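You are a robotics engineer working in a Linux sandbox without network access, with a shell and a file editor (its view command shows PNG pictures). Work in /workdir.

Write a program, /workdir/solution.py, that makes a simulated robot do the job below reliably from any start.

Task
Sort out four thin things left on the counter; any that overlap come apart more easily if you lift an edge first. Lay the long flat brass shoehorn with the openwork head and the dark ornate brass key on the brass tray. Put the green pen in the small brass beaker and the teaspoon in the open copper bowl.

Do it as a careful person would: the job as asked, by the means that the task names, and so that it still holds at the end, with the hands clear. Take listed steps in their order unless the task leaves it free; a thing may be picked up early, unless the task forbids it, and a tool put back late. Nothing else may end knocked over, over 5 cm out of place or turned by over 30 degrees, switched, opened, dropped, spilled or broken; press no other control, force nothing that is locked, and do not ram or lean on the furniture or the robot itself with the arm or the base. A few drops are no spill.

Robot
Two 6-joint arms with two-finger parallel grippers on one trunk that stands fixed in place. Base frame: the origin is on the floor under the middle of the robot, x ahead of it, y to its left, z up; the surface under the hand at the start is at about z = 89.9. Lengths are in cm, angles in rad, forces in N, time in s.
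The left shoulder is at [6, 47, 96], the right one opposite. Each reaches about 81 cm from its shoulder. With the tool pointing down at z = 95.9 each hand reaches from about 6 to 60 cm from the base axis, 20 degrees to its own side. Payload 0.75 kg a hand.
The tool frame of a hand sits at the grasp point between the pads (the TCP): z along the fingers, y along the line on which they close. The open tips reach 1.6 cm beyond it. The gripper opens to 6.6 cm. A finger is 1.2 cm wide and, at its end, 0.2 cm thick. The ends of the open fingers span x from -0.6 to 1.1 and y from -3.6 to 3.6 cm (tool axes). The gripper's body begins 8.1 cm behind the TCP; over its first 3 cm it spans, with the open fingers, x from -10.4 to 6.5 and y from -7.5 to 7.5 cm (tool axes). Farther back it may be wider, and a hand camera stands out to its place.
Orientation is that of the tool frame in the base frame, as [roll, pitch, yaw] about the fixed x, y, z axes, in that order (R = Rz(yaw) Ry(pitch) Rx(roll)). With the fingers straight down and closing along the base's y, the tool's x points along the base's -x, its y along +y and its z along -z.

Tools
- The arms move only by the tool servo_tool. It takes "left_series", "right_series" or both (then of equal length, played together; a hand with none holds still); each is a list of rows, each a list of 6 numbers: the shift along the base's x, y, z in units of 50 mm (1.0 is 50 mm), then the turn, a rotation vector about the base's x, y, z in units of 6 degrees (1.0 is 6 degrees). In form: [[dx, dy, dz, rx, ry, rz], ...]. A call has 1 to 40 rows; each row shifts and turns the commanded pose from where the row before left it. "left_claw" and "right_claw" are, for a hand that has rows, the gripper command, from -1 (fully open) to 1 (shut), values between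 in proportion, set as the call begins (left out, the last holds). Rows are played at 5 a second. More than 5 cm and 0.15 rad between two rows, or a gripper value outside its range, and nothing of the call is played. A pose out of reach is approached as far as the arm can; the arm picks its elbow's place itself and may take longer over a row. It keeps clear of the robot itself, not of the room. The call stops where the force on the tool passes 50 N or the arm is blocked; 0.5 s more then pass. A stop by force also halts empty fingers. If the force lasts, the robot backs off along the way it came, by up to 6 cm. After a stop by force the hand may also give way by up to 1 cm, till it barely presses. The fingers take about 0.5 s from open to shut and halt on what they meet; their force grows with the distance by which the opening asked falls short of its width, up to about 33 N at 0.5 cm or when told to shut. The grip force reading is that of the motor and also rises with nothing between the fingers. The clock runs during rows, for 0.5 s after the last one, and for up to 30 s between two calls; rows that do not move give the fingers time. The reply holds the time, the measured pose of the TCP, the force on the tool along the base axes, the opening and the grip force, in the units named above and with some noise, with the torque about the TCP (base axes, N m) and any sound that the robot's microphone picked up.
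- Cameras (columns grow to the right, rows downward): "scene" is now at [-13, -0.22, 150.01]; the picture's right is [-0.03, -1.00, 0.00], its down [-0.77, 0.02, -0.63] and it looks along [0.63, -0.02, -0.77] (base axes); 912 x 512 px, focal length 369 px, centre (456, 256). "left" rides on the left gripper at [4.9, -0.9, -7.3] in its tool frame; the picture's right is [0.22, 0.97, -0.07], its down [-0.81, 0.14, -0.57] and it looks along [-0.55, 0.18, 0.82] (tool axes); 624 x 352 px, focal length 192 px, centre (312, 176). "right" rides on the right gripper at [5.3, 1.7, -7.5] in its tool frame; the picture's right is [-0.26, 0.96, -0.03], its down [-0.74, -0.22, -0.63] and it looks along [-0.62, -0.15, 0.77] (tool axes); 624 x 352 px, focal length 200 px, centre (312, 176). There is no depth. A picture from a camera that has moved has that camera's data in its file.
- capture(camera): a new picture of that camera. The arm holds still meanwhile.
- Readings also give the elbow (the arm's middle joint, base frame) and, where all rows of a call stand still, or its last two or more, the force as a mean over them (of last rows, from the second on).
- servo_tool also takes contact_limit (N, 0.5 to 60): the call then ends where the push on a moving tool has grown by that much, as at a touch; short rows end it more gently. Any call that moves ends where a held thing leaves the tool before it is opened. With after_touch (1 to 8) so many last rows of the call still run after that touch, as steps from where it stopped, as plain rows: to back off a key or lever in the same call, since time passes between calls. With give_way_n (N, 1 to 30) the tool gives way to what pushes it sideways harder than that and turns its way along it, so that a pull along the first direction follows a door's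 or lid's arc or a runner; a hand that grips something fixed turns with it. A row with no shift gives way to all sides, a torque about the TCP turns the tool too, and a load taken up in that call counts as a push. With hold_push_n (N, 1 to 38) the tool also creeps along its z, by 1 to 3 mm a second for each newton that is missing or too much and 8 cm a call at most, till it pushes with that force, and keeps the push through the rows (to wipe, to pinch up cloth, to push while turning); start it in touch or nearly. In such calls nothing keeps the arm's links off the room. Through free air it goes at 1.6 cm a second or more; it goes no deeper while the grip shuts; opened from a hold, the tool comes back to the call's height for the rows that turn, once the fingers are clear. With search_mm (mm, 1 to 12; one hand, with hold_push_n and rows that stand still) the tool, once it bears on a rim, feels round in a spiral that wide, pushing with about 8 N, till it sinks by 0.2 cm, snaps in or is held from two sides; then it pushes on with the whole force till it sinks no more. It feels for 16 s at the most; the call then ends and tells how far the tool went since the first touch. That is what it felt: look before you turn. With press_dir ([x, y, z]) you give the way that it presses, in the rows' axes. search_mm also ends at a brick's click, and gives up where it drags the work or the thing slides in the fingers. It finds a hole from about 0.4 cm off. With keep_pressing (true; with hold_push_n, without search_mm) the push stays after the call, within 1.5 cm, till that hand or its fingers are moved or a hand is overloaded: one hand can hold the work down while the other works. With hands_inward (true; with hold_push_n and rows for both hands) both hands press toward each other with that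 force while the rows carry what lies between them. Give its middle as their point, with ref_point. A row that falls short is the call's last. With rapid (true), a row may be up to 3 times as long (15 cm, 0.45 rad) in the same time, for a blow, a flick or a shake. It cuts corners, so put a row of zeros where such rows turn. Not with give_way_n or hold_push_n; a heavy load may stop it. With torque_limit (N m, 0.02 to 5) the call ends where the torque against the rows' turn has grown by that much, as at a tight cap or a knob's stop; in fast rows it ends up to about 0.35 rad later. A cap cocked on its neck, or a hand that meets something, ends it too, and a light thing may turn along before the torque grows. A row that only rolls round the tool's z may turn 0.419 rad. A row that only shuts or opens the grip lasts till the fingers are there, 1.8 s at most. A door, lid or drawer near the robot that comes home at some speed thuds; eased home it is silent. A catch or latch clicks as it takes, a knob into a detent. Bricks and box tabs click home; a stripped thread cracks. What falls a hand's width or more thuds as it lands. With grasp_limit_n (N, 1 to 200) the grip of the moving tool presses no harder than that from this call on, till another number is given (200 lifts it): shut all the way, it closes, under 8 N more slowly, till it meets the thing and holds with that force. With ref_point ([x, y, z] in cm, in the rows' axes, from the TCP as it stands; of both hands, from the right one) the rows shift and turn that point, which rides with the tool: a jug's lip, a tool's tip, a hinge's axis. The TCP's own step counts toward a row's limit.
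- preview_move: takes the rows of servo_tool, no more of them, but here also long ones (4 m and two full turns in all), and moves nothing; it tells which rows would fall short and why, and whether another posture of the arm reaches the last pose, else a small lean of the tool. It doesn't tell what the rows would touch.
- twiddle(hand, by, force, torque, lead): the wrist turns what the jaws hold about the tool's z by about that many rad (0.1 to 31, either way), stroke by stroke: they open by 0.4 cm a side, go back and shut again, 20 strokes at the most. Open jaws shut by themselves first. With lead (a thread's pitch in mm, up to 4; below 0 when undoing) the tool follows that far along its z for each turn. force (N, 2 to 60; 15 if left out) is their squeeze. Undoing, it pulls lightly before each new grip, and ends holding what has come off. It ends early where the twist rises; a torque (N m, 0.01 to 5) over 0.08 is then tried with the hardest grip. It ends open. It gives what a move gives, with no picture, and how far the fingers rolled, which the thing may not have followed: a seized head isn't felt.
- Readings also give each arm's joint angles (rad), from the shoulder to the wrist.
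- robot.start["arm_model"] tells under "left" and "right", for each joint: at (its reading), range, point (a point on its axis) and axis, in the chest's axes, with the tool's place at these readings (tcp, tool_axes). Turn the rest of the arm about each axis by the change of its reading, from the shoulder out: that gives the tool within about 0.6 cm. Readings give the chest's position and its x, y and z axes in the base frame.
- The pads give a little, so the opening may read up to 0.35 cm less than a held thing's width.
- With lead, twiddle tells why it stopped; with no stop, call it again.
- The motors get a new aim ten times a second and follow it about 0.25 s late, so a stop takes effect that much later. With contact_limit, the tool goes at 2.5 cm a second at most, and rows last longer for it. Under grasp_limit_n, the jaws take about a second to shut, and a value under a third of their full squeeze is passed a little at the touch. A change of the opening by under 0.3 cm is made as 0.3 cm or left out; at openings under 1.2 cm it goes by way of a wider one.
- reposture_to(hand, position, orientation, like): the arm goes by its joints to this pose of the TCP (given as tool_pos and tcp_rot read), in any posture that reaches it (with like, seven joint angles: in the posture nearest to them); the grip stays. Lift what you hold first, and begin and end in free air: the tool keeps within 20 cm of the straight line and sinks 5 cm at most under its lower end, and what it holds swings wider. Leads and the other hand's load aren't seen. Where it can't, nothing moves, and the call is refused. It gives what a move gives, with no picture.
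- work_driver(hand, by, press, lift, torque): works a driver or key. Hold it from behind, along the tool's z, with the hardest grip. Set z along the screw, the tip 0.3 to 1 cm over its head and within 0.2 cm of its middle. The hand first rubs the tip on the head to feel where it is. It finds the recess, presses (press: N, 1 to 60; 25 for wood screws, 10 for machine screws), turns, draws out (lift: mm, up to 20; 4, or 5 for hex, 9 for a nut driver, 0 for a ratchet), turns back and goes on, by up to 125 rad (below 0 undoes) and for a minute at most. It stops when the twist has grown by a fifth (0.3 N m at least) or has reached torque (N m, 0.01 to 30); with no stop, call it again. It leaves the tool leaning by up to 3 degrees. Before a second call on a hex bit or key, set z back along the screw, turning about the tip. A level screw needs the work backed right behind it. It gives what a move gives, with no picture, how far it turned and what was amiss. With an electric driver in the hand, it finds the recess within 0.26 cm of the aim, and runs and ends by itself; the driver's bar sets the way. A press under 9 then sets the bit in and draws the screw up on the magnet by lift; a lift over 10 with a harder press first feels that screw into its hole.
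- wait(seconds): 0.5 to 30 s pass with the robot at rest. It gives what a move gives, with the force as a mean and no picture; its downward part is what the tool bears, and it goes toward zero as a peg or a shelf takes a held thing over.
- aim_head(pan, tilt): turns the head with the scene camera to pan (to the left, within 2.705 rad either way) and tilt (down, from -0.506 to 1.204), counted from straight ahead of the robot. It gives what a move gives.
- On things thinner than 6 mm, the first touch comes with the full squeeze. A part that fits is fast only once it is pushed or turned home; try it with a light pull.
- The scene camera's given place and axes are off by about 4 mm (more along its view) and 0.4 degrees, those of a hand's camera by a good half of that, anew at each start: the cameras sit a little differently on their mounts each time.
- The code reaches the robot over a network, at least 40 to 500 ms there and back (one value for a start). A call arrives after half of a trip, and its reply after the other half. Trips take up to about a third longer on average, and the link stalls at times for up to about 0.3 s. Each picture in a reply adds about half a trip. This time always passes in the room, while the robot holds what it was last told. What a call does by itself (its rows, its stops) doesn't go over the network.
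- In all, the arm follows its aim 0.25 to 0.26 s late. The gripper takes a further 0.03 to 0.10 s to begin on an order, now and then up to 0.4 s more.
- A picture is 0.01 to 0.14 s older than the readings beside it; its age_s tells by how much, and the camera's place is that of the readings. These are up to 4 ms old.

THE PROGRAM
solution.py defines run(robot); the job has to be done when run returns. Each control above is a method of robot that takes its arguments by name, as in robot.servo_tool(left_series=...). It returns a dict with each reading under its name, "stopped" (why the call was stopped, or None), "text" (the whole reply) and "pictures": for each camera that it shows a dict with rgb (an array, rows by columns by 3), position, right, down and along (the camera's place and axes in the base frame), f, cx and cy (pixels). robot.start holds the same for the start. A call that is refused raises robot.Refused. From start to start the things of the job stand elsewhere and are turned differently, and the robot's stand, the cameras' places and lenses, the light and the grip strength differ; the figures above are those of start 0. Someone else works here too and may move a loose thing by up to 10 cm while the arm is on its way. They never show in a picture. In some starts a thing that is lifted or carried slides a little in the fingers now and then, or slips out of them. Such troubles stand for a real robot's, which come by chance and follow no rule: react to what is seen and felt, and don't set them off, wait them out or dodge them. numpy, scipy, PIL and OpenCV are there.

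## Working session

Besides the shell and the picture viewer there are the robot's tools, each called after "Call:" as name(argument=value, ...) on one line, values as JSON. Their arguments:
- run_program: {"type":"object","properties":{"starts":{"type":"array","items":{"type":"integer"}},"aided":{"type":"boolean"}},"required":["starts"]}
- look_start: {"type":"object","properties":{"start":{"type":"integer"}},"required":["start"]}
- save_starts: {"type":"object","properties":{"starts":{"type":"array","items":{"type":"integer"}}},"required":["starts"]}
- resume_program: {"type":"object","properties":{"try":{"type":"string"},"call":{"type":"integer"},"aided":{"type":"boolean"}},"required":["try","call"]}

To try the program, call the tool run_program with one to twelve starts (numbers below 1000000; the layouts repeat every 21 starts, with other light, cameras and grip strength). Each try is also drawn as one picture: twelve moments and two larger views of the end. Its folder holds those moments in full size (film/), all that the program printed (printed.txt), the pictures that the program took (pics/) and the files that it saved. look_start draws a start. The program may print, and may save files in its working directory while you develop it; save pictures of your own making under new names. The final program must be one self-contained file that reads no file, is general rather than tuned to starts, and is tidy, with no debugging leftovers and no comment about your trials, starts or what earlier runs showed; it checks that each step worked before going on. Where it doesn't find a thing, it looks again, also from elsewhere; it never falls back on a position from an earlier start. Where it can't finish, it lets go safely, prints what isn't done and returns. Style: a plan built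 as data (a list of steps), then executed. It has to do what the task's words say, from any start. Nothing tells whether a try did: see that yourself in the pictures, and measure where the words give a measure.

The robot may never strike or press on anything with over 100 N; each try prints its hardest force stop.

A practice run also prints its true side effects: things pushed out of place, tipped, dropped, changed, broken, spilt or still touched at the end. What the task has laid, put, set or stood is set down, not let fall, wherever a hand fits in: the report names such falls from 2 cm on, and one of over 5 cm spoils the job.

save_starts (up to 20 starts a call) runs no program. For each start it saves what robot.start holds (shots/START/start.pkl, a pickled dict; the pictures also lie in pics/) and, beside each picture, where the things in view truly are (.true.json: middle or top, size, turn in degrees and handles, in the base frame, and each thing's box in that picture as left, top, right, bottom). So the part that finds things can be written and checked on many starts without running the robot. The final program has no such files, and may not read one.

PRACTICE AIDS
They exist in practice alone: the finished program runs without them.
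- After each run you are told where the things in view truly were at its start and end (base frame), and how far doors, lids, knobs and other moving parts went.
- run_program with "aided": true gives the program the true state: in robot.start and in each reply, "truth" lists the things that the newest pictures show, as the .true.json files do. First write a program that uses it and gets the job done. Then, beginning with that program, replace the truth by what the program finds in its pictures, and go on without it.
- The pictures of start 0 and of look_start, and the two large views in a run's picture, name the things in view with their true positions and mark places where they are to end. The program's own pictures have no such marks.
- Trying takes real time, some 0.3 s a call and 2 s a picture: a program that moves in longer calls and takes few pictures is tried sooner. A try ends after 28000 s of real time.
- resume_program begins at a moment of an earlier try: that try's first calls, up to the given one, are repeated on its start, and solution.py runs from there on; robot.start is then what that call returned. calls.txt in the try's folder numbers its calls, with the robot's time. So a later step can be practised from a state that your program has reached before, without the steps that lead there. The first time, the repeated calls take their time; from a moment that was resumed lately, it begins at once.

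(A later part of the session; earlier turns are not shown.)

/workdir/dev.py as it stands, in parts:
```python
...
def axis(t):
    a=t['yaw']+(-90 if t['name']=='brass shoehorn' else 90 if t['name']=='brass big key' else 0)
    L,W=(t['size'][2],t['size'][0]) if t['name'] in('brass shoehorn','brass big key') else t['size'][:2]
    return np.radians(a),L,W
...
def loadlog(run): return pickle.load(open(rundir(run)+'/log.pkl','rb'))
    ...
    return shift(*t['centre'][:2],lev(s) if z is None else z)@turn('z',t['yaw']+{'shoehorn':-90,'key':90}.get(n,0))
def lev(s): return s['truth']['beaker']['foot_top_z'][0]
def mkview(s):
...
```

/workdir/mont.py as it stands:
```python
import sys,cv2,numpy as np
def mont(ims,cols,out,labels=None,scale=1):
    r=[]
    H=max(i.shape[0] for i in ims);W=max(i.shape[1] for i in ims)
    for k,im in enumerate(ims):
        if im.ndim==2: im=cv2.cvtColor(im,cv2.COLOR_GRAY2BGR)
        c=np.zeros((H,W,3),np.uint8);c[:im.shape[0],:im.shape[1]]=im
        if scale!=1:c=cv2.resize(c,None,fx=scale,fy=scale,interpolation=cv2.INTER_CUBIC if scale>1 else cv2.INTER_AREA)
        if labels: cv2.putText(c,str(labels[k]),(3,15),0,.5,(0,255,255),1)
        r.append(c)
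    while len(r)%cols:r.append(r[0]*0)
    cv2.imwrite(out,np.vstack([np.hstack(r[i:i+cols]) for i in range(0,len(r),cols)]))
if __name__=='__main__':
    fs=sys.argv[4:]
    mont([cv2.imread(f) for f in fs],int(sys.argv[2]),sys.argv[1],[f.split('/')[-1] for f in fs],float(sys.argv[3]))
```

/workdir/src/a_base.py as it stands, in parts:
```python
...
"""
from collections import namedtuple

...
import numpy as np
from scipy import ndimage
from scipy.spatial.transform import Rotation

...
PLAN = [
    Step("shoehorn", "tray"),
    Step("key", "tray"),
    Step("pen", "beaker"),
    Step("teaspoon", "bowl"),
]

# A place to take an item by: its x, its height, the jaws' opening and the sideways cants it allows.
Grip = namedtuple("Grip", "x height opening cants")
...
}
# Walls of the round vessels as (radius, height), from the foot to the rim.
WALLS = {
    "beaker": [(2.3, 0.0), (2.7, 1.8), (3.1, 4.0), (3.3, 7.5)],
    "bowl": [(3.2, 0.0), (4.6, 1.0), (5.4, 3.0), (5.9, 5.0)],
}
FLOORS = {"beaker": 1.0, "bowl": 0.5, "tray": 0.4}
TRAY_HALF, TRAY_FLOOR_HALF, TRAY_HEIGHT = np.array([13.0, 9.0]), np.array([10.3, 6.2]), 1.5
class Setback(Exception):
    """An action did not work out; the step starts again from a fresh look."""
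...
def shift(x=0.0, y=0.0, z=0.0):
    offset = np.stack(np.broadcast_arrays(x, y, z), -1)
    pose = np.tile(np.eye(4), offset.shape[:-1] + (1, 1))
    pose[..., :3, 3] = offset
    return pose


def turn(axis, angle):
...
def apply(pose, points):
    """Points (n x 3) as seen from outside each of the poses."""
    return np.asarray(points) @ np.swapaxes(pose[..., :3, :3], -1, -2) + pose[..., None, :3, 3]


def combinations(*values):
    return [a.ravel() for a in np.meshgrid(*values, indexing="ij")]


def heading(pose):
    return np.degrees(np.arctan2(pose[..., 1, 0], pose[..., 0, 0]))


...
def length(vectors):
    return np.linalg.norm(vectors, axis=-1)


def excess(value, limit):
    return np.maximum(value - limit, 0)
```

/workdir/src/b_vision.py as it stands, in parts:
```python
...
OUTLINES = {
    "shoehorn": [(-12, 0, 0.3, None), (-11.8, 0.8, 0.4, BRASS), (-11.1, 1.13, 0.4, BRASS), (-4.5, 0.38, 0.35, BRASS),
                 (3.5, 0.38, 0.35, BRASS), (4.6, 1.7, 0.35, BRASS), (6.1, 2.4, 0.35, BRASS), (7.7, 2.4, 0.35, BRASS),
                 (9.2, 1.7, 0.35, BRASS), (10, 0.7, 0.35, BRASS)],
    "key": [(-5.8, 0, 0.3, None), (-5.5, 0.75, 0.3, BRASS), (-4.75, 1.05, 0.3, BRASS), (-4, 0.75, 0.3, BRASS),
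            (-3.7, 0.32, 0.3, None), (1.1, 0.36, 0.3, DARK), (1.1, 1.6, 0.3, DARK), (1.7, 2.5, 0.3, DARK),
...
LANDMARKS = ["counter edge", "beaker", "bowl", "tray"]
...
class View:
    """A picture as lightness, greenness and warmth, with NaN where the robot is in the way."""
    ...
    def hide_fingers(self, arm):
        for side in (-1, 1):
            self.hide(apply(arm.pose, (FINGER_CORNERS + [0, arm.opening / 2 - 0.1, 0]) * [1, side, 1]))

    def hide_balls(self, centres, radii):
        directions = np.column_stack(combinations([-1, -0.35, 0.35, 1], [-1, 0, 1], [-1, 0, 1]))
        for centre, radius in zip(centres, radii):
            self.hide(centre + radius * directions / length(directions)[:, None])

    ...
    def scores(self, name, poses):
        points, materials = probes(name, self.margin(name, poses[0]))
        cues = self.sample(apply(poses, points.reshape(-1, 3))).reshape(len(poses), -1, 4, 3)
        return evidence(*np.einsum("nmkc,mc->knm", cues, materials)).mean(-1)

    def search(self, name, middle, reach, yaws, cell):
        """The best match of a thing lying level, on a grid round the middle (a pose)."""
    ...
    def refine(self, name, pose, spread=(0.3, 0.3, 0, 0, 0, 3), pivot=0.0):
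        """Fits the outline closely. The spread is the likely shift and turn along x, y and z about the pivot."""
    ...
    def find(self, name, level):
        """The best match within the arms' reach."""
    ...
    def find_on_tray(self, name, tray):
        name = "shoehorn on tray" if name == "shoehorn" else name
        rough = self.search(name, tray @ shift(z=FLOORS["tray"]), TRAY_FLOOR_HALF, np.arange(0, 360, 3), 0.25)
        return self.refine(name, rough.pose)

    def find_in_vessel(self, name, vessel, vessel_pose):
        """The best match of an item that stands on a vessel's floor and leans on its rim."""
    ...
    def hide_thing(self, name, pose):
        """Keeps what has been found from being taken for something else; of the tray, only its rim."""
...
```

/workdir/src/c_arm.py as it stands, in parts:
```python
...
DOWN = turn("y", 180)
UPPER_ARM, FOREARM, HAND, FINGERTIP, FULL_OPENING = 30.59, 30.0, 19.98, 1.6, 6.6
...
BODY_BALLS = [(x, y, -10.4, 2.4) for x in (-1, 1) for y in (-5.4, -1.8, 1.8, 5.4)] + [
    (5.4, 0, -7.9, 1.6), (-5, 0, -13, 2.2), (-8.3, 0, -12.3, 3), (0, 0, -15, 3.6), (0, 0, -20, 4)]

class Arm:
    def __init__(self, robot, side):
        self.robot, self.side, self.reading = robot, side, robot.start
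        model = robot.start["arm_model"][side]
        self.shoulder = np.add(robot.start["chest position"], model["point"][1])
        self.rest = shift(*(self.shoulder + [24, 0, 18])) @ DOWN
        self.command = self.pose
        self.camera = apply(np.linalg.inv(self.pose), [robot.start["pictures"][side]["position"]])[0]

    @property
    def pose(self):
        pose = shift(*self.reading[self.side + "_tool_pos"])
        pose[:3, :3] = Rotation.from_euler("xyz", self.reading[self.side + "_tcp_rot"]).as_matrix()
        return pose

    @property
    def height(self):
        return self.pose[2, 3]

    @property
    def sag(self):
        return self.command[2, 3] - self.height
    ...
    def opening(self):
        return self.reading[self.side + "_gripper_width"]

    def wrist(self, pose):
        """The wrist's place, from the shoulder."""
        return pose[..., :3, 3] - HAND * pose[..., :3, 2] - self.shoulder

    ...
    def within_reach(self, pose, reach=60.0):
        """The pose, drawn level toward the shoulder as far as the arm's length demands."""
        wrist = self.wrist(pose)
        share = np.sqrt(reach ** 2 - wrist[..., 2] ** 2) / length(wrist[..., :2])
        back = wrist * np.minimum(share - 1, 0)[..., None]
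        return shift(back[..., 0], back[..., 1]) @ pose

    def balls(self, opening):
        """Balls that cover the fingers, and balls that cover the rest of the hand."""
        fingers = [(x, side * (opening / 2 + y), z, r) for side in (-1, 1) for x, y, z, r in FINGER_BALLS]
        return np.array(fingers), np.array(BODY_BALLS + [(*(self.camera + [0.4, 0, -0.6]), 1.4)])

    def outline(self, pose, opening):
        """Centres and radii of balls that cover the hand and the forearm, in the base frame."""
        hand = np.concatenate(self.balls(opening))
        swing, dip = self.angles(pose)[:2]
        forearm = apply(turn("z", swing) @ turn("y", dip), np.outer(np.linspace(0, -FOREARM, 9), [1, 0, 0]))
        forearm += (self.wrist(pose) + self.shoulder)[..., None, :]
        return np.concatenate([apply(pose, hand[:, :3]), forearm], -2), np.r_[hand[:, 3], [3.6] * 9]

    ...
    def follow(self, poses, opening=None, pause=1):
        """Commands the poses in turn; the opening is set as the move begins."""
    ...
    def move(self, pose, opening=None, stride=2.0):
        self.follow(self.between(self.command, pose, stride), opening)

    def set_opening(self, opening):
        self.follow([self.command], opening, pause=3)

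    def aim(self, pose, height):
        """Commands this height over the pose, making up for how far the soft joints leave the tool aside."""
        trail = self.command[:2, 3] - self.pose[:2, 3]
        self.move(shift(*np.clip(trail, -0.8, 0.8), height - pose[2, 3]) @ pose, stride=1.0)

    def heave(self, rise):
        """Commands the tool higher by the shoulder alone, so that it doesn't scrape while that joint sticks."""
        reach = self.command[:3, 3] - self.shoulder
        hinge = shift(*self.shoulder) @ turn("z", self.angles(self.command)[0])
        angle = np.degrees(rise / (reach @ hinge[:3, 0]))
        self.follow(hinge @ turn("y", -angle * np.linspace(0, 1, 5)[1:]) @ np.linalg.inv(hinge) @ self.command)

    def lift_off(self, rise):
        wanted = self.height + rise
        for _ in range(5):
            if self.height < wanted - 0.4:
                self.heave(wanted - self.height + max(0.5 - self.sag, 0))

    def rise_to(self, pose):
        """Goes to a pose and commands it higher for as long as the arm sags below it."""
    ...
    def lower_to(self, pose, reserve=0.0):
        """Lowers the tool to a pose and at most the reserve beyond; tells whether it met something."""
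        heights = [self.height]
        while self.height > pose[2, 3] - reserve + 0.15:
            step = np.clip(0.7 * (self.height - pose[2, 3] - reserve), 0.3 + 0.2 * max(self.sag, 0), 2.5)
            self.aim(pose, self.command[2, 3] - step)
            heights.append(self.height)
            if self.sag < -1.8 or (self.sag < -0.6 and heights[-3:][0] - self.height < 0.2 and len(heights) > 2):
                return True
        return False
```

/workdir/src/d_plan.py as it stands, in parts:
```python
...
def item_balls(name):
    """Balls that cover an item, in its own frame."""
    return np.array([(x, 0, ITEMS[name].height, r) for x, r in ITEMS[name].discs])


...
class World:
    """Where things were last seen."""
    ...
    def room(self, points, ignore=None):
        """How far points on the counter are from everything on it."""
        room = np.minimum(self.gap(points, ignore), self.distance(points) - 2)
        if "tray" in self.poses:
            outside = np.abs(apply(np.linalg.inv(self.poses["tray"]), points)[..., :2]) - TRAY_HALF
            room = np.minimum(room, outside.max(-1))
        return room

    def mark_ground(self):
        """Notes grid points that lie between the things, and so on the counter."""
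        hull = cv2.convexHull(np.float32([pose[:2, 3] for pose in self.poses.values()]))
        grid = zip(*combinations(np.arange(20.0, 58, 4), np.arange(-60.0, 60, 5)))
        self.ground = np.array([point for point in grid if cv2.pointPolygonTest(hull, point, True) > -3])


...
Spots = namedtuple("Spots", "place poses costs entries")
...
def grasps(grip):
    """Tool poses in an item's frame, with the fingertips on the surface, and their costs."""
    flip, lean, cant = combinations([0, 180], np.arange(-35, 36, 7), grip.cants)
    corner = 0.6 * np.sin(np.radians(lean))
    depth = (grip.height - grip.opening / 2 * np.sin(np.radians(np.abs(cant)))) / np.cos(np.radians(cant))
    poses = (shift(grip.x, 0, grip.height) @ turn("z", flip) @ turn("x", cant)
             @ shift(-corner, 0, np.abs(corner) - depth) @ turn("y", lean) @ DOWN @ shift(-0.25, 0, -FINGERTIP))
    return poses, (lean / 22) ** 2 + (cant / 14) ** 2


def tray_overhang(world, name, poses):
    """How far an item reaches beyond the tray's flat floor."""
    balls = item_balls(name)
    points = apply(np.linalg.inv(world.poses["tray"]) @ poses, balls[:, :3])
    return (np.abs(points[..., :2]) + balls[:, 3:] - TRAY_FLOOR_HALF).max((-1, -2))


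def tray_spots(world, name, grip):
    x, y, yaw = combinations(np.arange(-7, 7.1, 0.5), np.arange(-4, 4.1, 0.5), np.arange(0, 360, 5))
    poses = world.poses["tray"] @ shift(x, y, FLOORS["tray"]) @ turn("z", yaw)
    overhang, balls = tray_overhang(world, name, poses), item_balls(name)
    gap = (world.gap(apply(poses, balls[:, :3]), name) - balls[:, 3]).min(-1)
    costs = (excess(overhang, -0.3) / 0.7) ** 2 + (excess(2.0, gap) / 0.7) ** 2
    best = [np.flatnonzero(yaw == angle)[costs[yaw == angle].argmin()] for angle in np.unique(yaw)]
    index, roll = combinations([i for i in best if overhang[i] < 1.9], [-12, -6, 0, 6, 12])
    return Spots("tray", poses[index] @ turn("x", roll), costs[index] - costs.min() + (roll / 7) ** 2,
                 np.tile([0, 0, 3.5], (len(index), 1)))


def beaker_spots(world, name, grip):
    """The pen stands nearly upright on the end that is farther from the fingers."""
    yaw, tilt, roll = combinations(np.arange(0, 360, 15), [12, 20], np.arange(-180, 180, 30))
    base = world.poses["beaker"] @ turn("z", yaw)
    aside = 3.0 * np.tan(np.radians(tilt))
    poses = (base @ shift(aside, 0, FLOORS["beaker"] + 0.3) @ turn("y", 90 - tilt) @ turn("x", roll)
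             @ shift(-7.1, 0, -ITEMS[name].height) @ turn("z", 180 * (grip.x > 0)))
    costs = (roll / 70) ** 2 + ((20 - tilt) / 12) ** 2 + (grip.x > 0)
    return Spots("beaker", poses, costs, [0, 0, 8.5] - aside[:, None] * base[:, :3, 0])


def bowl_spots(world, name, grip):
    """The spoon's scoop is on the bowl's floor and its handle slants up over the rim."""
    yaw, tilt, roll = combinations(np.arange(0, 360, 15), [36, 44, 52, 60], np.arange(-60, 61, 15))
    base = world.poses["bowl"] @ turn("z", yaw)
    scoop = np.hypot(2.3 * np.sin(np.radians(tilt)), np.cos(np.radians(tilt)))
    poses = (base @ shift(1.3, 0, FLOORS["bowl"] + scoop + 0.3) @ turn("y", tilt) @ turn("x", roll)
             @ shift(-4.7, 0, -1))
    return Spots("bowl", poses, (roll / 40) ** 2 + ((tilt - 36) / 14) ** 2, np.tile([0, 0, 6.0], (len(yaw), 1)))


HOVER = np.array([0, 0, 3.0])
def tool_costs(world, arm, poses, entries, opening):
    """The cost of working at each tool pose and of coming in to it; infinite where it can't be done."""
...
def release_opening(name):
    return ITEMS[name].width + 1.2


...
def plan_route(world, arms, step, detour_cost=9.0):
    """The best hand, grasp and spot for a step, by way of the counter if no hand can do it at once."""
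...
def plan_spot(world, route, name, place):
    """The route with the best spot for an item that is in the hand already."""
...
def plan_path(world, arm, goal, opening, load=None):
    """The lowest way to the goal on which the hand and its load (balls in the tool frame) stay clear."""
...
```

View /workdir/tmp/z.png

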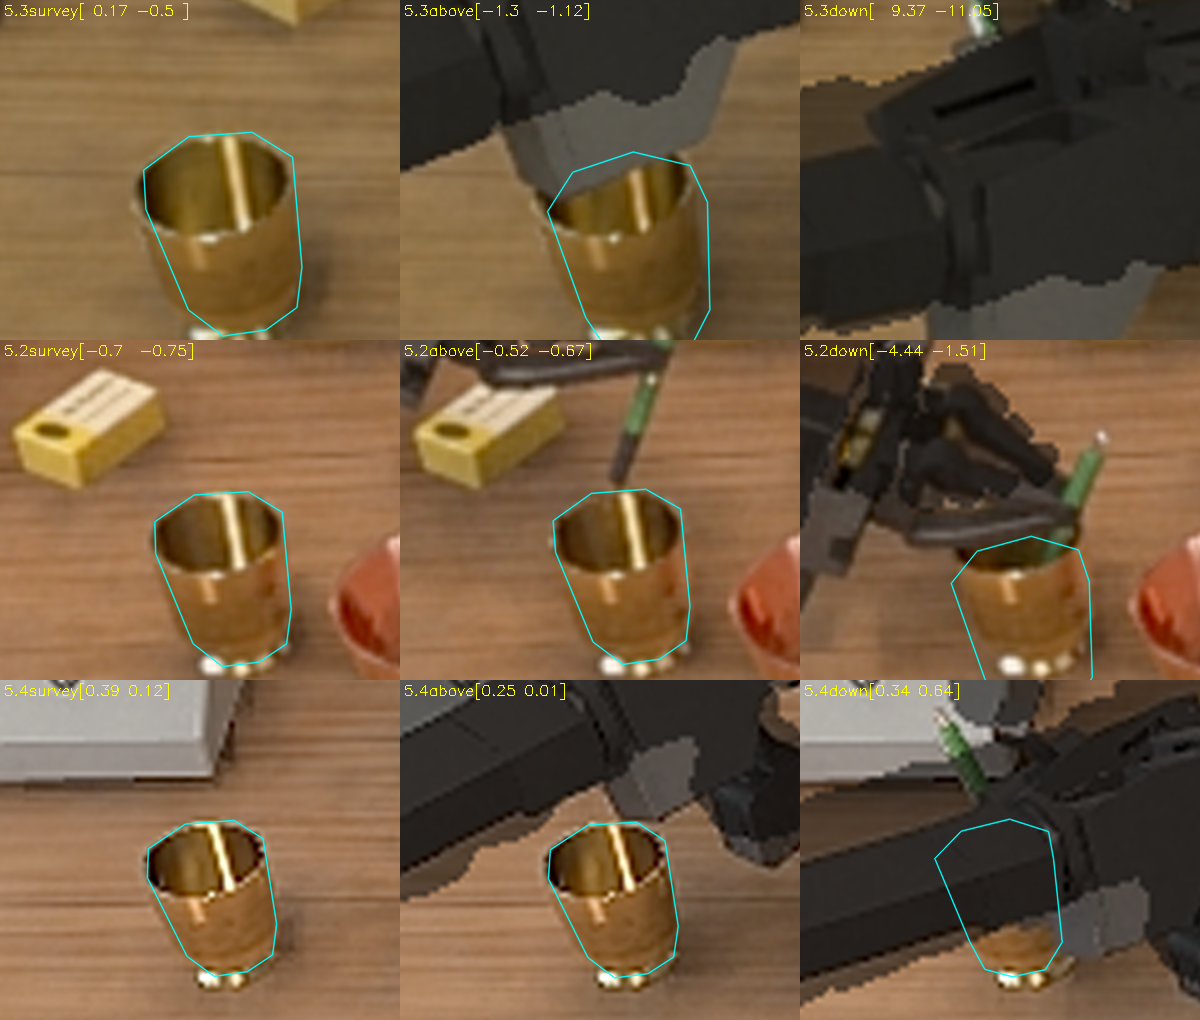

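```bash
cd /workdir && python3 - <<'EOF'
def sub(p,*pairs):
    s=open(p).read()
    for a,b in pairs:
        assert s.count(a)==1,(p,a,s.count(a))
        s=s.replace(a,b)
    open(p,'w').write(s)
import inspect
open('ed.py','w').write('''def sub(p,*pairs):
    s=open(p).read()
    for a,b in pairs:
        assert s.count(a)==1,(p,a,s.count(a))
        s=s.replace(a,b)
    open(p,'w').write(s)
def cut(p,a,b,new):
    s=open(p).read();i=s.index(a);j=s.index(b,i) if b else len(s)
    open(p,'w').write(s[:i]+new+s[j:])
''')
from ed import *
sub('src/a_base.py',("from scipy import ndimage\n",""),("from collections import namedtuple","from collections import Counter, namedtuple"))
cut('src/a_base.py',"# A place to take an item by","# Walls of the round",'''# A place to take an item by: its x and height, the jaws' opening, and how far the fingers
# may lean along the item and cant across it without weakening the hold.
Grip = namedtuple("Grip", "x height opening lean cant")
# discs: (x, radius) of circles that cover the item; width: at its grips; height: of its axis.
Item = namedtuple("Item", "discs width height grips")
ITEMS = {
    "shoehorn": Item([(-11, 1.1), (-9, 0.9), (-7, 0.7), (-5, 0.5), (-3, 0.4), (-1, 0.4), (1, 0.4),
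                      (3, 0.5), (6, 2.4), (7.7, 2.4), (11, 1)], 0.7, 0.35, [Grip(2.2, 0.35, 2.8, 28, 0)]),
    "key": Item([(-4.8, 1), (-2.8, 1), (-0.7, 0.4), (2.1, 2.5), (4.4, 1.5)], 0.7, 0.3,
                [Grip(-0.2, 0.3, 2.6, 14, 0)]),
    "pen": Item([(x, 0.6) for x in np.linspace(-6.5, 6.5, 9)], 1.0, 0.5,
                [Grip(-2.6, 0.5, 3.2, 35, 0), Grip(2.6, 0.5, 3.2, 35, 0)]),
    "teaspoon": Item([(-6.5, 0.5), (-4.5, 0.5), (-2.5, 0.4), (-0.5, 0.3), (1.5, 0.3), (4, 1.4), (5.7, 1.3)],
                     0.5, 0.8, [Grip(0.3, 1.1, 2.6, 35, 14), Grip(-2.2, 0.65, 2.6, 35, 14)]),
}
''')
sub('src/c_arm.py',("(0, 0, -20, 4)]","(0, 0, -20, 5.5)]"),
("stride=1.0)\n\n    def heave","stride=0.5)\n\n    def heave"),
('''    def wrist(self''','''    @property
    def push(self):
        return self.reading[self.side + "_wrist_force"][2]

    def wrist(self'''),
('''            if self.sag < -1.8 or (self.sag < -0.6 and heights[-3:][0] - self.height < 0.2 and len(heights) > 2):
''','''            stalled = len(heights) > 2 and heights[-3] - self.height < 0.15
            if self.sag < (-2.0 if not stalled else -0.5 if self.push > 15 else -1.2):
'''))
sub('src/d_plan.py',
("combinations([0, 180], np.arange(-35, 36, 7), grip.cants)","combinations([0, 180], *[np.arange(-most, most + 1, 7) for most in (grip.lean, grip.cant)])"),
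("(lean / 22) ** 2 + (cant / 14) ** 2","3 * (lean / grip.lean) ** 2 + (cant / 11) ** 2"),
('''            room = np.minimum(room, outside.max(-1))
''','''            room = np.minimum(room, outside.max(-1))
        if "counter edge" in self.poses:
            room = np.minimum(room, apply(np.linalg.inv(self.poses["counter edge"]), points)[..., 0])
'''),
("FLOORS[\"bowl\"] + scoop + 0.3","FLOORS[\"bowl\"] + scoop"))
cut('src/d_plan.py',"    index, roll = combinations([i for i in best","def beaker_spots",'''    pitches = [-10, 0, 10] if name == "key" else [0]
    index, roll, pitch = combinations([i for i in best if overhang[i] < 1.9], np.arange(-24, 25, 8), pitches)
    tilted = turn("y", pitch) @ turn("x", roll)
    lowest = (apply(tilted, balls[:, :3] * [1, 0, 0])[..., 2] - np.abs(tilted[:, 2, 1:2]) * balls[:, 3]).min(-1)
    return Spots("tray", poses[index] @ shift(z=-lowest) @ tilted,
                 costs[index] - costs.min() + (roll / 18) ** 2 + (pitch / 12) ** 2,
                 np.tile([0, 0, 3.5], (len(index), 1)))


''')
EOF
cat > src/e_job.py <<'EOF'


# ---------------------------------------------------------------- the job

ROUGH_LEVEL = 90.0
MOST_ATTEMPTS = 8
# The least score of a thing that is expected there, of one found by searching, and of one that overrules the first.
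FAINT, CLEAR, STRONG = 0.12, 0.24, 0.42


class Job:
    def __init__(self, robot):
        self.robot = robot
        self.arms = [Arm(robot, side) for side in ("left", "right")]
        self.world = World(ROUGH_LEVEL, robot.start["pictures"]["scene"]["position"])
        self.delivered = set()
        self.misses = {name: [] for name in ITEMS}
        self.held = self.route = None

    def scene_view(self):
        view = View(self.robot.capture(camera="scene")["pictures"]["scene"])
        for arm in self.arms:
            centres, radii = arm.outline(arm.pose, arm.opening)
            view.hide_balls(centres, radii + 1.3)
        return view

    def hand_view(self, arm):
        view = View(self.robot.capture(camera=arm.side)["pictures"][arm.side])
        view.hide_fingers(arm)
        return view

    def views(self):
        """Pictures of the counter: from the head, then from each hand held high over it."""
        yield self.scene_view()
        for arm in self.arms:
            self.travel(arm, arm.lookout)
            view = self.hand_view(arm)
            self.travel(arm, arm.rest)
            yield view

    def survey(self, steps):
        """Finds everything anew, looking from elsewhere while a thing of these steps is missing."""
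        world = self.world
        poses, filled = {}, set()
        for view in self.views():
            self.read(view, poses, filled)
            world.poses.update(poses)
            if all(step.place in poses and (step.item in poses or step.place in filled) for step in steps):
                break
        world.poses, world.filled = poses, filled

    def read(self, view, poses, filled):
        """Adds what a view shows to the poses and to the vessels that hold their item."""
        for name in LANDMARKS:
            match = view.find(name, self.world.level)
            if match.score > CLEAR:
                poses.setdefault(name, match.pose)
        inside = {item for item, place in PLAN if place in WALLS and place in poses and item in self.delivered
                  and view.find_in_vessel(item, place, poses[place]).score > FAINT}
        for name, pose in poses.items():
            view.hide_thing(name, pose)
        for item, place in PLAN:
            if item in poses or place in filled:
                continue
            match = self.best_sighting(view, item, poses.get("tray") if place == "tray" else None)
            if match.score > (STRONG if item in inside else CLEAR):
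                poses[item] = match.pose
                view.hide_thing(item, match.pose)
            elif item in inside:
                filled.add(place)

    def best_sighting(self, view, name, tray):
        """The best match of an item, leaving out places where the hand has twice seen nothing."""
        view = copy.deepcopy(view)
        for first, second in zip(self.misses[name], self.misses[name][1:]):
            if length((first - second)[:2, 3]) < 2:
                view.hide_thing(name, second @ np.diag([1.2, 2, 1, 1]))
        matches = [view.find(name, self.world.level)]
        if tray is not None:
            match = view.find_on_tray(name, tray)
            if match.score > CLEAR and name in self.delivered:
                match = match._replace(score=max(match.score + 0.05, STRONG))
            matches.append(match)
        return max(matches, key=lambda match: match.score)

    def is_done(self, step):
        poses = self.world.poses
        if step.place != "tray":
            return step.place in self.world.filled
        return (step.item in poses and "tray" in poses
                and tray_overhang(self.world, step.item, poses[step.item]) < (TRAY_HALF - TRAY_FLOOR_HALF).min())

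    def travel(self, arm, goal):
        if self.held:
            load = item_balls(self.held)
            load[:, :3] = apply(np.linalg.inv(self.route.grasp), load[:, :3])
            arm.follow(plan_path(self.world, arm, goal, arm.opening, load))
        else:
            arm.follow(plan_path(self.world, arm, goal, FULL_OPENING), FULL_OPENING)

    def prepare(self):
        """Clears the view, and feels for the counter's height at a free place between the things."""
        world = self.world
        for arm in self.arms:
            arm.move(arm.rest, stride=3)
        self.robot.aim_head(pan=0.0, tilt=0.8)
        self.survey(PLAN)
        world.mark_ground()
        poses = shift(*world.ground.T, world.level + FINGERTIP) @ DOWN
        crowding = excess(6, world.room(poses[:, :3, 3])) ** 2
        costs = np.array([crowding + tool_costs(world, arm, poses, HOVER, FULL_OPENING)
                          + np.abs(length(arm.wrist(poses)) - 48) / 10 for arm in self.arms])
        if not np.isfinite(costs).any():
            raise Setback("there is no free place to feel for the counter")
        side, index = np.unravel_index(costs.argmin(), costs.shape)
        arm = self.arms[side]
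        self.travel(arm, shift(z=5) @ poses[index])
        arm.set_opening(0.6)
        if arm.lower_to(poses[index], reserve=2.0) or arm.lower_to(shift(z=-3) @ poses[index], reserve=2.0):
            world.level = arm.height - FINGERTIP
        self.park(arm)

    def sight(self, name, reach, least):
        """Finds an item with the hand's camera, near where it was; gives the tool pose that takes it."""
        route, expected = self.route, self.world.poses[name]
        view = self.hand_view(route.arm)
        matches = [view.refine(look, view.search(look, expected, reach, np.arange(-16, 17, 2), 0.15).pose,
                               (0.6, 0.25, 0.1, 0, 3, 2), route.grip.x)
                   for look in OUTLINES if look.startswith(name)]
        match = max(matches, key=lambda match: match.score)
        note("sight", score=match.score, pose=match.pose, name=name)
        if match.score < least:
            self.misses[name].append(expected)
            raise Setback("it is not where it was seen")
        x, y, _ = apply(match.pose, [[route.grip.x, 0, 0]])[0]
        self.world.poses[name] = shift(x, y, expected[2, 3]) @ turn("z", heading(match.pose)) @ shift(-route.grip.x)
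        return self.world.poses[name] @ route.grasp

    def straddle(self, name):
        """Lowers the open fingers to the surface on either side of an item, steering by the hand's camera."""
        arm, grip = self.route.arm, self.route.grip
        self.travel(arm, arm.within_reach(self.world.poses[name] @ self.route.grasp @ shift(z=-10), 59))
        goal = self.sight(name, (4, 3), CLEAR)
        arm.move(shift(*HOVER) @ goal, grip.opening, stride=1)
        for _ in range(3):
            arm.lower_to(shift(z=1.4) @ self.sight(name, (3, 2.5), FAINT))
            goal = self.sight(name, (1.5, 1.5), FAINT)
            arm.aim(goal, arm.command[2, 3])
            arm.lower_to(goal, reserve=1.0)
            along, across, _ = apply(np.linalg.inv(arm.pose), [self.sight(name, (1.5, 1.5), FAINT)[:3, 3]])[0]
            note("touch", err=[along, across, _])
            if abs(along) < 0.9 and abs(across) < (grip.opening - ITEMS[name].width) / 2:
                return
            arm.lift_off(2.5)
        raise Setback("the fingers did not get round it")

    def check_hold(self):
        if self.route.arm.opening < 0.06:
            raise Setback("it is not between the fingers")

    def take(self, name):
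        arm = self.route.arm
        self.straddle(name)
        self.held = name
        self.delivered.discard(name)
        arm.set_opening(0)
        self.check_hold()
        arm.lift_off(3)
        self.check_hold()

    def has_moved(self, place, lowered):
        """Checks a place with the scene camera, past the arm, and notes where it has gone."""
        view, known = self.scene_view(), self.world.poses[place]
        match, still = view.find(place, self.world.level), view.scores(place, known[None])[0]
        way = length((match.pose - known)[:2, 3])
        note("moved", score=match.score, still=still, way=way, lowered=lowered)
        if way > 1 + 2 * lowered and match.score > max(CLEAR, still + 0.1) + 0.15 * lowered:
            self.world.poses[place] = match.pose
            return True
        if way > 2 and still < FAINT and not lowered:
            raise Setback(f"the {place} is no longer to be seen")
        return False

    def bring(self):
        """Carries the held item over its spot and lowers it, following the place if that is moved."""
        arm, place = self.route.arm, self.route.place
        for _ in range(4):
            goal = self.route.spot @ self.route.grasp
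            above = shift(*self.route.entry) @ goal
            self.travel(arm, above)
            arm.rise_to(above)
            self.check_hold()
            if place == "counter" or not self.has_moved(place, lowered=False):
                arm.lower_to(goal, reserve=0.0 if place in WALLS else 0.3)
                if place == "counter" or not self.has_moved(place, lowered=True):
                    return
                arm.lift_off(self.route.entry[2])
            self.route = plan_spot(self.world, self.route, self.held, place)
        raise Setback(f"the {place} does not stay in its place")

    def let_go(self):
        """Opens the fingers, and notes whether the item was last over its place."""
        arm, name = self.route.arm, self.held
        place = dict(PLAN)[name]
        last = arm.pose @ np.linalg.inv(self.route.grasp)
        if length((last - self.world.poses[place])[:2, 3]) < (WALLS[place][-1][0] + 1 if place in WALLS else 10):
            self.delivered.add(name)
        self.held = None
        arm.set_opening(release_opening(name))

    def park(self, arm):
        """Draws the empty hand out along its fingers and takes it to its rest."""
        level = abs(arm.pose[2, 2]) < 0.8 and arm.height > self.world.level + 4
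        if level:
            arm.heave(1.5)
            arm.move(arm.command @ shift(z=-2), max(arm.opening, 2.5), stride=1)
        arm.lift_off(1.5 if level else 3)
        arm.move(arm.within_reach(shift(z=2) @ arm.command @ shift(z=-4), 59.5), stride=1)
        self.world.filled |= {place for item, place in PLAN if item in self.delivered}
        self.travel(arm, arm.rest)

    def carry_out(self, step):
        missing = [name for name in step if name not in self.world.poses]
        if missing:
            raise Setback(f"the {missing[0]} is not to be seen")
        self.route = plan_route(self.world, self.arms, step)
        self.take(step.item)
        self.bring()
        self.let_go()

    def tidy_up(self):
        """Sets down whatever is still held and takes the hands clear."""
        for _ in range(3):
            try:
                if self.held:
                    arm = self.route.arm
                    if arm.opening > 0.06 and arm.height > self.world.level + 3:
                        self.route = plan_spot(self.world, self.route, self.held, "counter")
                        self.bring()
                    self.let_go()
                for arm in self.arms:
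                    if length((arm.command - arm.rest)[:3, 3]) > 3:
                        self.park(arm)
                return
            except Setback as setback:
                print(f"While taking the hands clear: {setback}")


def run(robot):
    job, attempts = Job(robot), Counter()
    job.prepare()
    while True:
        pending = [step for step in PLAN if attempts[step] < MOST_ATTEMPTS]
        job.survey(pending)
        step = next((step for step in pending if not job.is_done(step)), None)
        if step is None:
            break
        attempts[step] += 1
        try:
            job.carry_out(step)
        except Setback as setback:
            print(f"The {step.item}, attempt {attempts[step]}: {setback}")
        job.tidy_up()
    for step in PLAN:
        print(f"{'Done' if job.is_done(step) else 'Not done'}: {step.item} to the {step.place}")
EOF
sed -i 's/^from collections import Counter, namedtuple/import copy\nfrom collections import Counter, namedtuple/' src/a_base.py
cat > src/z_spy.py <<'EOF'


# ================= development only
import pickle, traceback, time as _time
np.set_printoptions(precision=2, suppress=True, linewidth=200)
NAMES={'brass big key':'key','brass shoehorn':'shoehorn','pen':'pen','teaspoon':'teaspoon','brass beaker':'beaker','copper weighing bowl':'bowl','tarnished brass tray':'tray'}
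LOG=[]
TRUTH={}
def note(tag,**k): LOG.append(('note',tag,k))
class Spy:
    def __init__(s,robot):
        s._r=robot; s.start=robot.start; s.Refused=robot.Refused; s._log('start',{},robot.start)
    def _log(s,name,k,r):
        q=dict(r); q['pictures']={c:{**p,'rgb':cv2.imencode('.png',p['rgb'])[1]} for c,p in r['pictures'].items()}
        for t in r.get('truth',[]):
            if t['name'] in NAMES: TRUTH[NAMES[t['name']]]=t
        LOG.append((name,k,q))
    def __getattr__(s,name):
        def f(**k):
            r=getattr(s._r,name)(**k); s._log(name,k,r); return r
        return f
def _wrap(name):
    f=getattr(Job,name)
    def state(j,a):
        r=j.route
        return dict(args=[x for x in a if isinstance(x,(str,bool,float))],level=j.world.level,poses=dict(j.world.poses),filled=set(j.world.filled),held=j.held,
                    route=r and dict(cost=r.cost,side=r.arm.side,gx=r.grip.x,grasp=r.grasp,place=r.place,spot=r.spot,sag=r.arm.sag))
    def g(j,*a,**k):
        note('>'+name,**state(j,a))
        try: r=f(j,*a,**k)
        except Setback as e: note('!'+name,why=str(e),**state(j,a)); raise
        note('<'+name,**state(j,a)); return r
    setattr(Job,name,g)
if 'Job' in globals():
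    for _n in('survey','straddle','take','bring','let_go','park','sight','has_moved'): _wrap(_n)
    def _wv(name):
        f=getattr(View,name)
        def g(v,*a,**k):
            m=f(v,*a,**k); note('='+name,name=a[0],score=m.score,pose=m.pose); return m
        setattr(View,name,g)
    for _n in('find','find_on_tray','find_in_vessel','find_close'):
        if hasattr(View,_n): _wv(_n)
_run=run
def run(robot):
    try: _run(Spy(robot))
    except Exception: print(traceback.format_exc())
    finally: pickle.dump(LOG,open('log.pkl','wb'))
EOF
cat > mk.sh <<'EOF'
cat src/a_base.py src/c_arm.py src/b_vision.py src/d_plan.py src/e_job.py $1 > solution.py; python3 -c "import solution"; wc -l solution.py
EOF
sh mk.sh src/z_spy.py; python3 t3.py > tmp/t3.txt; for n in teasp key shoeh; do grep " $n" tmp/t3.txt | cut -c1-150 | awk 'NR%2==0'; done
```

```text
990 solution.py
1 teasp r counter cost 17.2 grip 0.3 lean -21 cant -7 camside +1 | span 57.3 54.3 | put lean 22 item tilt 0 roll 0 [-0.63 28.94] 157 clear 20.2 4.0 hi
3 teasp r bowl cost 7.2 grip 0.3 lean -14 cant -14 camside +1 | span 56.2 57.1 | put lean 66 item tilt -52 roll -15 [0.95 2.17] -120 clear 1.3 1.3 hid
5 teasp r bowl cost 7.4 grip 0.3 lean -14 cant -14 camside +1 | span 57.3 56.0 | put lean 66 item tilt -52 roll -15 [-1.85  1.48] -45 clear 1.3 1.3 hi
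7 teasp l bowl cost 4.9 grip -2.2 lean 21 cant -7 camside +1 | span 55.3 56.1 | put lean 49 item tilt -44 roll -60 [-2.33  1.1 ] -45 clear 1.4 3.2 hid
9 teasp l bowl cost 3.2 grip 0.3 lean 7 cant -14 camside +1 | span 57.3 54.2 | put lean 39 item tilt -44 roll 0 [0.   2.78] -90 clear 2.2 2.2 hid 0.00
11 teasp r bowl cost 8.8 grip 0.3 lean -20 cant -14 camside +1 | span 57.0 57.9 | put lean 65 item tilt -44 roll -15 [-2.13  1.76] -45 clear 1.2 1.0 h
13 teasp l bowl cost 3.6 grip -2.2 lean 21 cant 0 camside +1 | span 57.4 54.6 | put lean 44 item tilt -44 roll -45 [2.57 0.71] 180 clear 1.6 3.4 hid 0
15 teasp r bowl cost 5.2 grip 0.3 lean -7 cant -7 camside +1 | span 56.4 57.6 | put lean 59 item tilt -52 roll 0 [-1.19 -2.06] 60 clear 1.5 1.3 hid 0.
17 teasp r bowl cost 2.8 grip -2.2 lean 14 cant 7 camside -1 | span 55.9 56.2 | put lean 61 item tilt -44 roll 15 [-0.46  2.73] -75 clear 1.8 1.7 hid 
19 teasp r bowl cost 5.2 grip -2.2 lean 7 cant 14 camside -1 | span 56.7 57.1 | put lean 64 item tilt -52 roll 15 [-1.4  -1.91] 60 clear 2.2 1.9 hid 0
1 key   r tray cost 2.8 grip -0.2 lean -0 cant 0 camside -1 | span 51.4 55.8 | put lean 26 item tilt 10 roll -24 [-4.5 -4. ] 170 gap 0.0 over 0.1 d 66
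3 key   r tray cost 2.0 grip -0.2 lean -0 cant 0 camside -1 | span 49.6 56.5 | put lean 19 item tilt 10 roll -16 [-4.5 -4. ] 170 gap 0.0 over 0.0 d 61
5 key   r tray cost 3.0 grip -0.2 lean -0 cant 0 camside -1 | span 51.7 56.3 | put lean 26 item tilt 10 roll -24 [-4.5 -4. ] 170 gap 0.0 over 0.1 d 65
7 key   r tray cost 4.4 grip -0.2 lean 7 cant 0 camside +1 | span 53.1 57.1 | put lean 29 item tilt 10 roll -24 [4.5 3.5] 175 gap 0.0 over -0.1 d 66 0
9 key   r tray cost 5.4 grip -0.2 lean 7 cant 0 camside +1 | span 55.4 58.2 | put lean 29 item tilt 10 roll -24 [4.5 3.5] 175 gap 0.0 over -0.1 d 67 0
11 key   r tray cost 3.4 grip -0.2 lean -0 cant 0 camside -1 | span 52.8 57.1 | put lean 26 item tilt 10 roll -24 [-4.5 -4. ] 170 gap 0.0 over 0.1 d 6
13 key   r tray cost 2.4 grip -0.2 lean -7 cant 0 camside -1 | span 49.2 55.6 | put lean 23 item tilt 10 roll -16 [-4.5 -3.5] 165 gap 0.0 over -0.1 d 
15 key   r tray cost 0.9 grip -0.2 lean -0 cant 0 camside -1 | span 46.4 55.6 | put lean 13 item tilt 10 roll -8 [-4.5 -3. ] 155 gap 0.0 over -0.1 d 5
17 key   r tray cost 1.4 grip -0.2 lean -0 cant 0 camside -1 | span 47.0 56.4 | put lean 13 item tilt 10 roll -8 [-4.5 -4. ] 170 gap 0.0 over -0.0 d 6
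19 key   r tray cost 3.1 grip -0.2 lean -0 cant 0 camside -1 | span 51.2 56.7 | put lean 26 item tilt 10 roll -24 [-4.5 -4. ] 170 gap 0.0 over 0.1 d 6
1 shoeh r tray cost 2.7 grip 2.2 lean 14 cant 0 camside -1 | span 52.6 56.1 | put lean 28 item tilt 0 roll 24 [ 0. -0.] -30 gap 0.0 over 0.4 d 66 0.5s
3 shoeh r tray cost 1.0 grip 2.2 lean -14 cant 0 camside +1 | span 52.5 55.9 | put lean 16 item tilt 0 roll 8 [0. 0.] -30 gap 0.0 over 0.4 d 61 0.5s
5 shoeh r tray cost 2.7 grip 2.2 lean -21 cant 0 camside +1 | span 51.9 56.2 | put lean 26 item tilt 0 roll 16 [0. 0.] -30 gap 0.0 over 0.4 d 65 0.5s
7 shoeh r tray cost 3.1 grip 2.2 lean -21 cant 0 camside +1 | span 55.9 56.9 | put lean 26 item tilt 0 roll 16 [0. 0.] -30 gap 0.0 over 0.4 d 66 0.5s
9 shoeh r tray cost 3.6 grip 2.2 lean -28 cant 0 camside +1 | span 56.2 56.8 | put lean 29 item tilt 0 roll 8 [-0.  0.] -30 gap 0.0 over 0.4 d 67 0.5s
11 shoeh r tray cost 2.8 grip 2.2 lean -21 cant 0 camside +1 | span 52.9 56.5 | put lean 26 item tilt 0 roll 16 [ 0. -0.] -30 gap 0.0 over 0.4 d 65 0.
13 shoeh r tray cost 1.1 grip 2.2 lean -14 cant 0 camside +1 | span 54.0 56.3 | put lean 16 item tilt 0 roll 8 [0. 0.] -30 gap 0.0 over 0.4 d 62 0.5s
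15 shoeh r tray cost 0.4 grip 2.2 lean -7 cant 0 camside +1 | span 51.4 55.2 | put lean 11 item tilt 0 roll 8 [0. 0.] -30 gap 0.0 over 0.4 d 58 0.5s
17 shoeh r tray cost 0.9 grip 2.2 lean -7 cant 0 camside +1 | span 51.1 56.8 | put lean 11 item tilt 0 roll 8 [-0.  0.] -30 gap 0.0 over 0.4 d 60 0.5s
19 shoeh r tray cost 3.0 grip 2.2 lean 14 cant 0 camside -1 | span 51.5 56.6 | put lean 28 item tilt 0 roll 24 [ 0. -0.] -30 gap 0.0 over 0.4 d 66 0.5
```

```bash
cd /workdir && python3 - <<'EOF'
from ed import *
sub('src/c_arm.py',("        self.command = self.pose\n        self.camera","        self.lookout = shift(*(self.shoulder * [1, 0.3, 1] + [24, 0, 18])) @ DOWN\n        self.command = self.pose\n        self.camera"))
EOF
sh mk.sh src/z_spy.py
cat > rep.py <<'EOF'
from dev import *
import sys
def rep(run,verbose=True):
    L=loadlog(run);T={};q=None;line='';fs={};n=-1;sl=[]
    def tp(nm):
        t=T[nm];return shift(*t['centre'][:2],0)@turn('z',t['yaw']+{'shoehorn':-90,'key':90}.get(nm,0))
    print('==',run);first=True;ws=[]
    for name,k,r in L:
        if name!='note':
            n+=1
            if 'time' in r:q=r
            for t in r.get('truth',[]):
                if t['name'] in NAMES:T[NAMES[t['name']]]=t
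            continue
        ro=r.get('route');h=ro and ro['side']
        if h: P=shift(*q[h+'_tool_pos']);P[:3,:3]=Rot.from_euler('xyz',q[h+'_tcp_rot']).as_matrix();w=q[h+'_gripper_width']
        if k=='>survey': fs=[]
        if k[0]=='=' and k!='=find_close': fs.append('%s%s%.2f'%(r['name'][:2],{'=find':'','=find_on_tray':'T','=find_in_vessel':'V'}[k],r['score']))
        if k=='<survey':
            e={m:(p-tp(m))[:2,3] for m,p in r['poses'].items() if m in T}
            if line: print(line)
            line='';print(' #%d t%.0f'%(n,q['time']),' '.join(fs).replace('0.','.'),*([' lev %.2f'%(r['level']-T['beaker']['foot_top_z'][0]),np.median(list(e.values()),0)] if e else []),*['BAD %s %s'%(m,v) for m,v in e.items() if length(v)>2.2])
        if k=='>take':
            it=r['args'][0];g=r['poses'][it]@ro['grasp'];line='   %s %s>%s c%.1f g%.1f l%.0f c%.0f s%+.0f|'%(it,h[0],ro['place'],ro['cost'],ro['gx'],np.degrees(np.arcsin(g[2,0])),np.degrees(np.arcsin(g[2,1])),ro['grasp'][0,0]);C={m:tp(m) for m in FLOORS if m in T}
        if k in('sight','=find_close'): line+=' %.2f'%r['score']
        if k=='<straddle': line+=' e%s'%(np.linalg.inv(P)@r['poses'][it]@ro['grasp'])[:3,3].round(1)
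        if k=='<take': line+=' w%.2f'%w
        if k=='=find' : last=r
        if k=='>has_moved': known=r['poses'][r['args'][0]]
        if k=='<has_moved': line+=' m%.2f/%.1f'%(last['score'],length((last['pose']-known)[:2,3]))
        if k=='<bring':
            line+=' down dz%.1f sag%.1f w%.2f'%(P[2,3]-(ro['spot']@ro['grasp'])[2,3],ro['sag'],w)
            if T and ro['place'] in T: line+=' err%s'%(np.array(T[it]['centre'])-apply(ro['spot'],[[0,0,ITEMS[it].height]])[0]+np.r_[(r['poses'][ro['place']]-tp(ro['place']))[:2,3],0]).round(1)
        if k[0]=='!' and k!='!sight' and k!='!straddle': line+=' !!%s t%.0f %s'%(k,q['time'],r['why'][:64].split(': ')[-1])
        if k=='<park' and line and T: line+=' '+' '.join('%s moved %s'%(m,(tp(m)-C[m])[:2,3]) for m in C if length((tp(m)-C[m])[:2,3])>.35)
    if line: print(line)
if __name__=='__main__':
    for a in sys.argv[1:]:
        for r in ([a] if '.' in a else [a+'.'+d.split('start')[1] for d in sorted(glob.glob('runs/%03d_*'%int(a)))]): rep(r)
EOF
```

```text
991 solution.py
```

Call:
run_program(starts=[1,2], aided=true)

```text
start 1: the program ran to its end; ended at 322 s after 202 calls; force stops 0; side effects: none; picture: runs/009_start1/film.png
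truly, at the start (base frame, cm): brass big key middle [49.1, -23.4, 89.7], turned -83.0 degrees; tarnished brass tray middle [67.7, -24.6, 90.2], turned -85.0 degrees; teaspoon middle [54.2, -9.2, 90.2], turned -83.0 degrees; copper weighing bowl middle [64.8, 2.1, 92.0], turned 83.0 degrees; brass shoehorn middle [48.2, -11.1, 89.7], turned -3.0 degrees; pen middle [34.4, 16.5, 90.0], turned -87.0 degrees; brass beaker middle [58.8, 22.2, 93.2], turned 84.0 degrees
truly, at the end (base frame, cm): brass big key middle [63.7, -21.3, 90.0], turned -9.0 degrees; tarnished brass tray middle [67.5, -24.6, 90.2], turned -85.0 degrees; teaspoon middle [65.2, -1.2, 93.4], turned 101.0 degrees; copper weighing bowl middle [64.8, 2.1, 92.0], turned 83.0 degrees; brass shoehorn middle [67.9, -24.1, 90.3], turned -25.0 degrees; pen middle [58.6, 20.1, 96.5], turned 84.0 degrees; brass beaker middle [58.8, 22.1, 93.2], turned 84.0 degrees; coin middle [51.3, 64.0, 89.6], turned -83.0 degrees; gift card middle [31.7, 75.2, 89.5], turned -3.0 degrees; coin middle [55.2, 65.0, 89.6], turned -83.0 degrees
truly, parts that move: left stock cupboard door turns from 0 (shut) to 108 (open) degrees: 0 at the start, 0 to 0 on the way, 0 at the end; counter kettle bail turns from 0 (shut) to 70 (open) degrees: 0 at the start, 0 to 0 on the way, 0 at the end; right stock cupboard door turns from 0 (shut) to 108 (open) degrees: 0 at the start, 0 to 0 on the way, 0 at the end; left hot plate heat dial turns from 210 (shut) to 0 (open) degrees: 210 at the start, 210 to 210 on the way, 210 at the end; counter pressure cooker yoke turns from 0 (shut) to 70 (open) degrees: 0 at the start, 0 to 0 on the way, 0 at the end; counter clamp spindle slides from 0 (shut) to 16 (open) mm: -0 at the start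, -0 to -0 on the way, -0 at the end; counter pressure cooker clamp screw turns from 0 (shut) to 1080 (open) degrees: -0 at the start, -0 to -0 on the way, -0 at the end
Done: shoehorn to the tray
Done: key to the tray
Done: pen to the beaker
Done: teaspoon to the bowl

start 2: the program ran to its end; ended at 486 s after 296 calls; force stops 0; side effects: none; picture: runs/009_start2/film.png
truly, at the start (base frame, cm): brass big key middle [44.0, -12.4, 90.2], turned -85.0 degrees; tarnished brass tray middle [61.0, -12.7, 90.7], turned -97.0 degrees; teaspoon middle [49.6, 1.6, 90.7], turned -85.0 degrees; copper weighing bowl middle [56.5, 10.4, 92.5], turned -80.0 degrees; brass shoehorn middle [43.4, -0.1, 90.2], turned -5.0 degrees; pen middle [37.0, 25.6, 90.5], turned -71.0 degrees; brass beaker middle [58.0, 21.9, 93.7], turned 89.0 degrees
truly, at the end (base frame, cm): brass big key middle [57.3, -8.6, 90.5], turned -17.0 degrees; tarnished brass tray middle [61.3, -12.4, 90.7], turned -96.0 degrees; teaspoon middle [57.1, 8.5, 93.6], turned 111.0 degrees; copper weighing bowl middle [56.5, 10.5, 92.5], turned -80.0 degrees; brass shoehorn middle [61.7, -12.0, 90.8], turned -36.0 degrees; pen middle [57.4, 20.0, 97.1], turned 79.0 degrees; brass beaker middle [58.0, 21.9, 93.7], turned 89.0 degrees; coin middle [49.3, 74.8, 90.1], turned 95.0 degrees; coin middle [53.2, 75.7, 90.1], turned -85.0 degrees; mug middle [70.1, -51.3, 94.7], turned 115.0 degrees; shop scale tare button middle [71.0, 51.1, 96.4], slid to -0.0 (shut 0.0, open 0.2)
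truly, parts that move: card reader enter key slides from 0 (shut) to 2 (open) mm: -0 at the start, -0 to -0 on the way, -0 at the end; shop scale tare button slides from 0 (shut) to 2 (open) mm: -0 at the start, -0 to -0 on the way, -0 at the end; right stock cupboard door turns from 0 (shut) to 108 (open) degrees: 0 at the start, 0 to 0 on the way, 0 at the end; counter kettle bail turns from 0 (shut) to 70 (open) degrees: 0 at the start, 0 to 0 on the way, 0 at the end; left hot plate heat dial turns from 210 (shut) to 0 (open) degrees: 210 at the start, 210 to 210 on the way, 210 at the end; left stock cupboard door turns from 0 (shut) to 108 (open) degrees: 0 at the start, 0 to 0 on the way, 0 at the end; counter pressure cooker yoke turns from 0 (shut) to 70 (open) degrees: 0 at the start, 0 to 0 on the way, 0 at the end; counter clamp spindle slides from 0 (shut) to 16 (open) mm: -0 at the start, -0 to -0 on the way, -0 at the end
The key, attempt 1: stopped in row 2 (right hand): the held thing left the tool; the commanded pose is now the measured one
The shoehorn, attempt 2: it is not between the fingers
The teaspoon, attempt 1: stopped in row 5 (left hand): the held thing left the tool; the commanded pose is now the measured one
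The teaspoon, attempt 2: it is not where it was seen
The shoehorn, attempt 3: it is not between the fingers
The shoehorn, attempt 4: it is not between the fingers
While taking the hands clear: a pose was out of reach
Done: shoehorn to the tray
Done: key to the tray
Done: pen to the beaker
Done: teaspoon to the bowl
```

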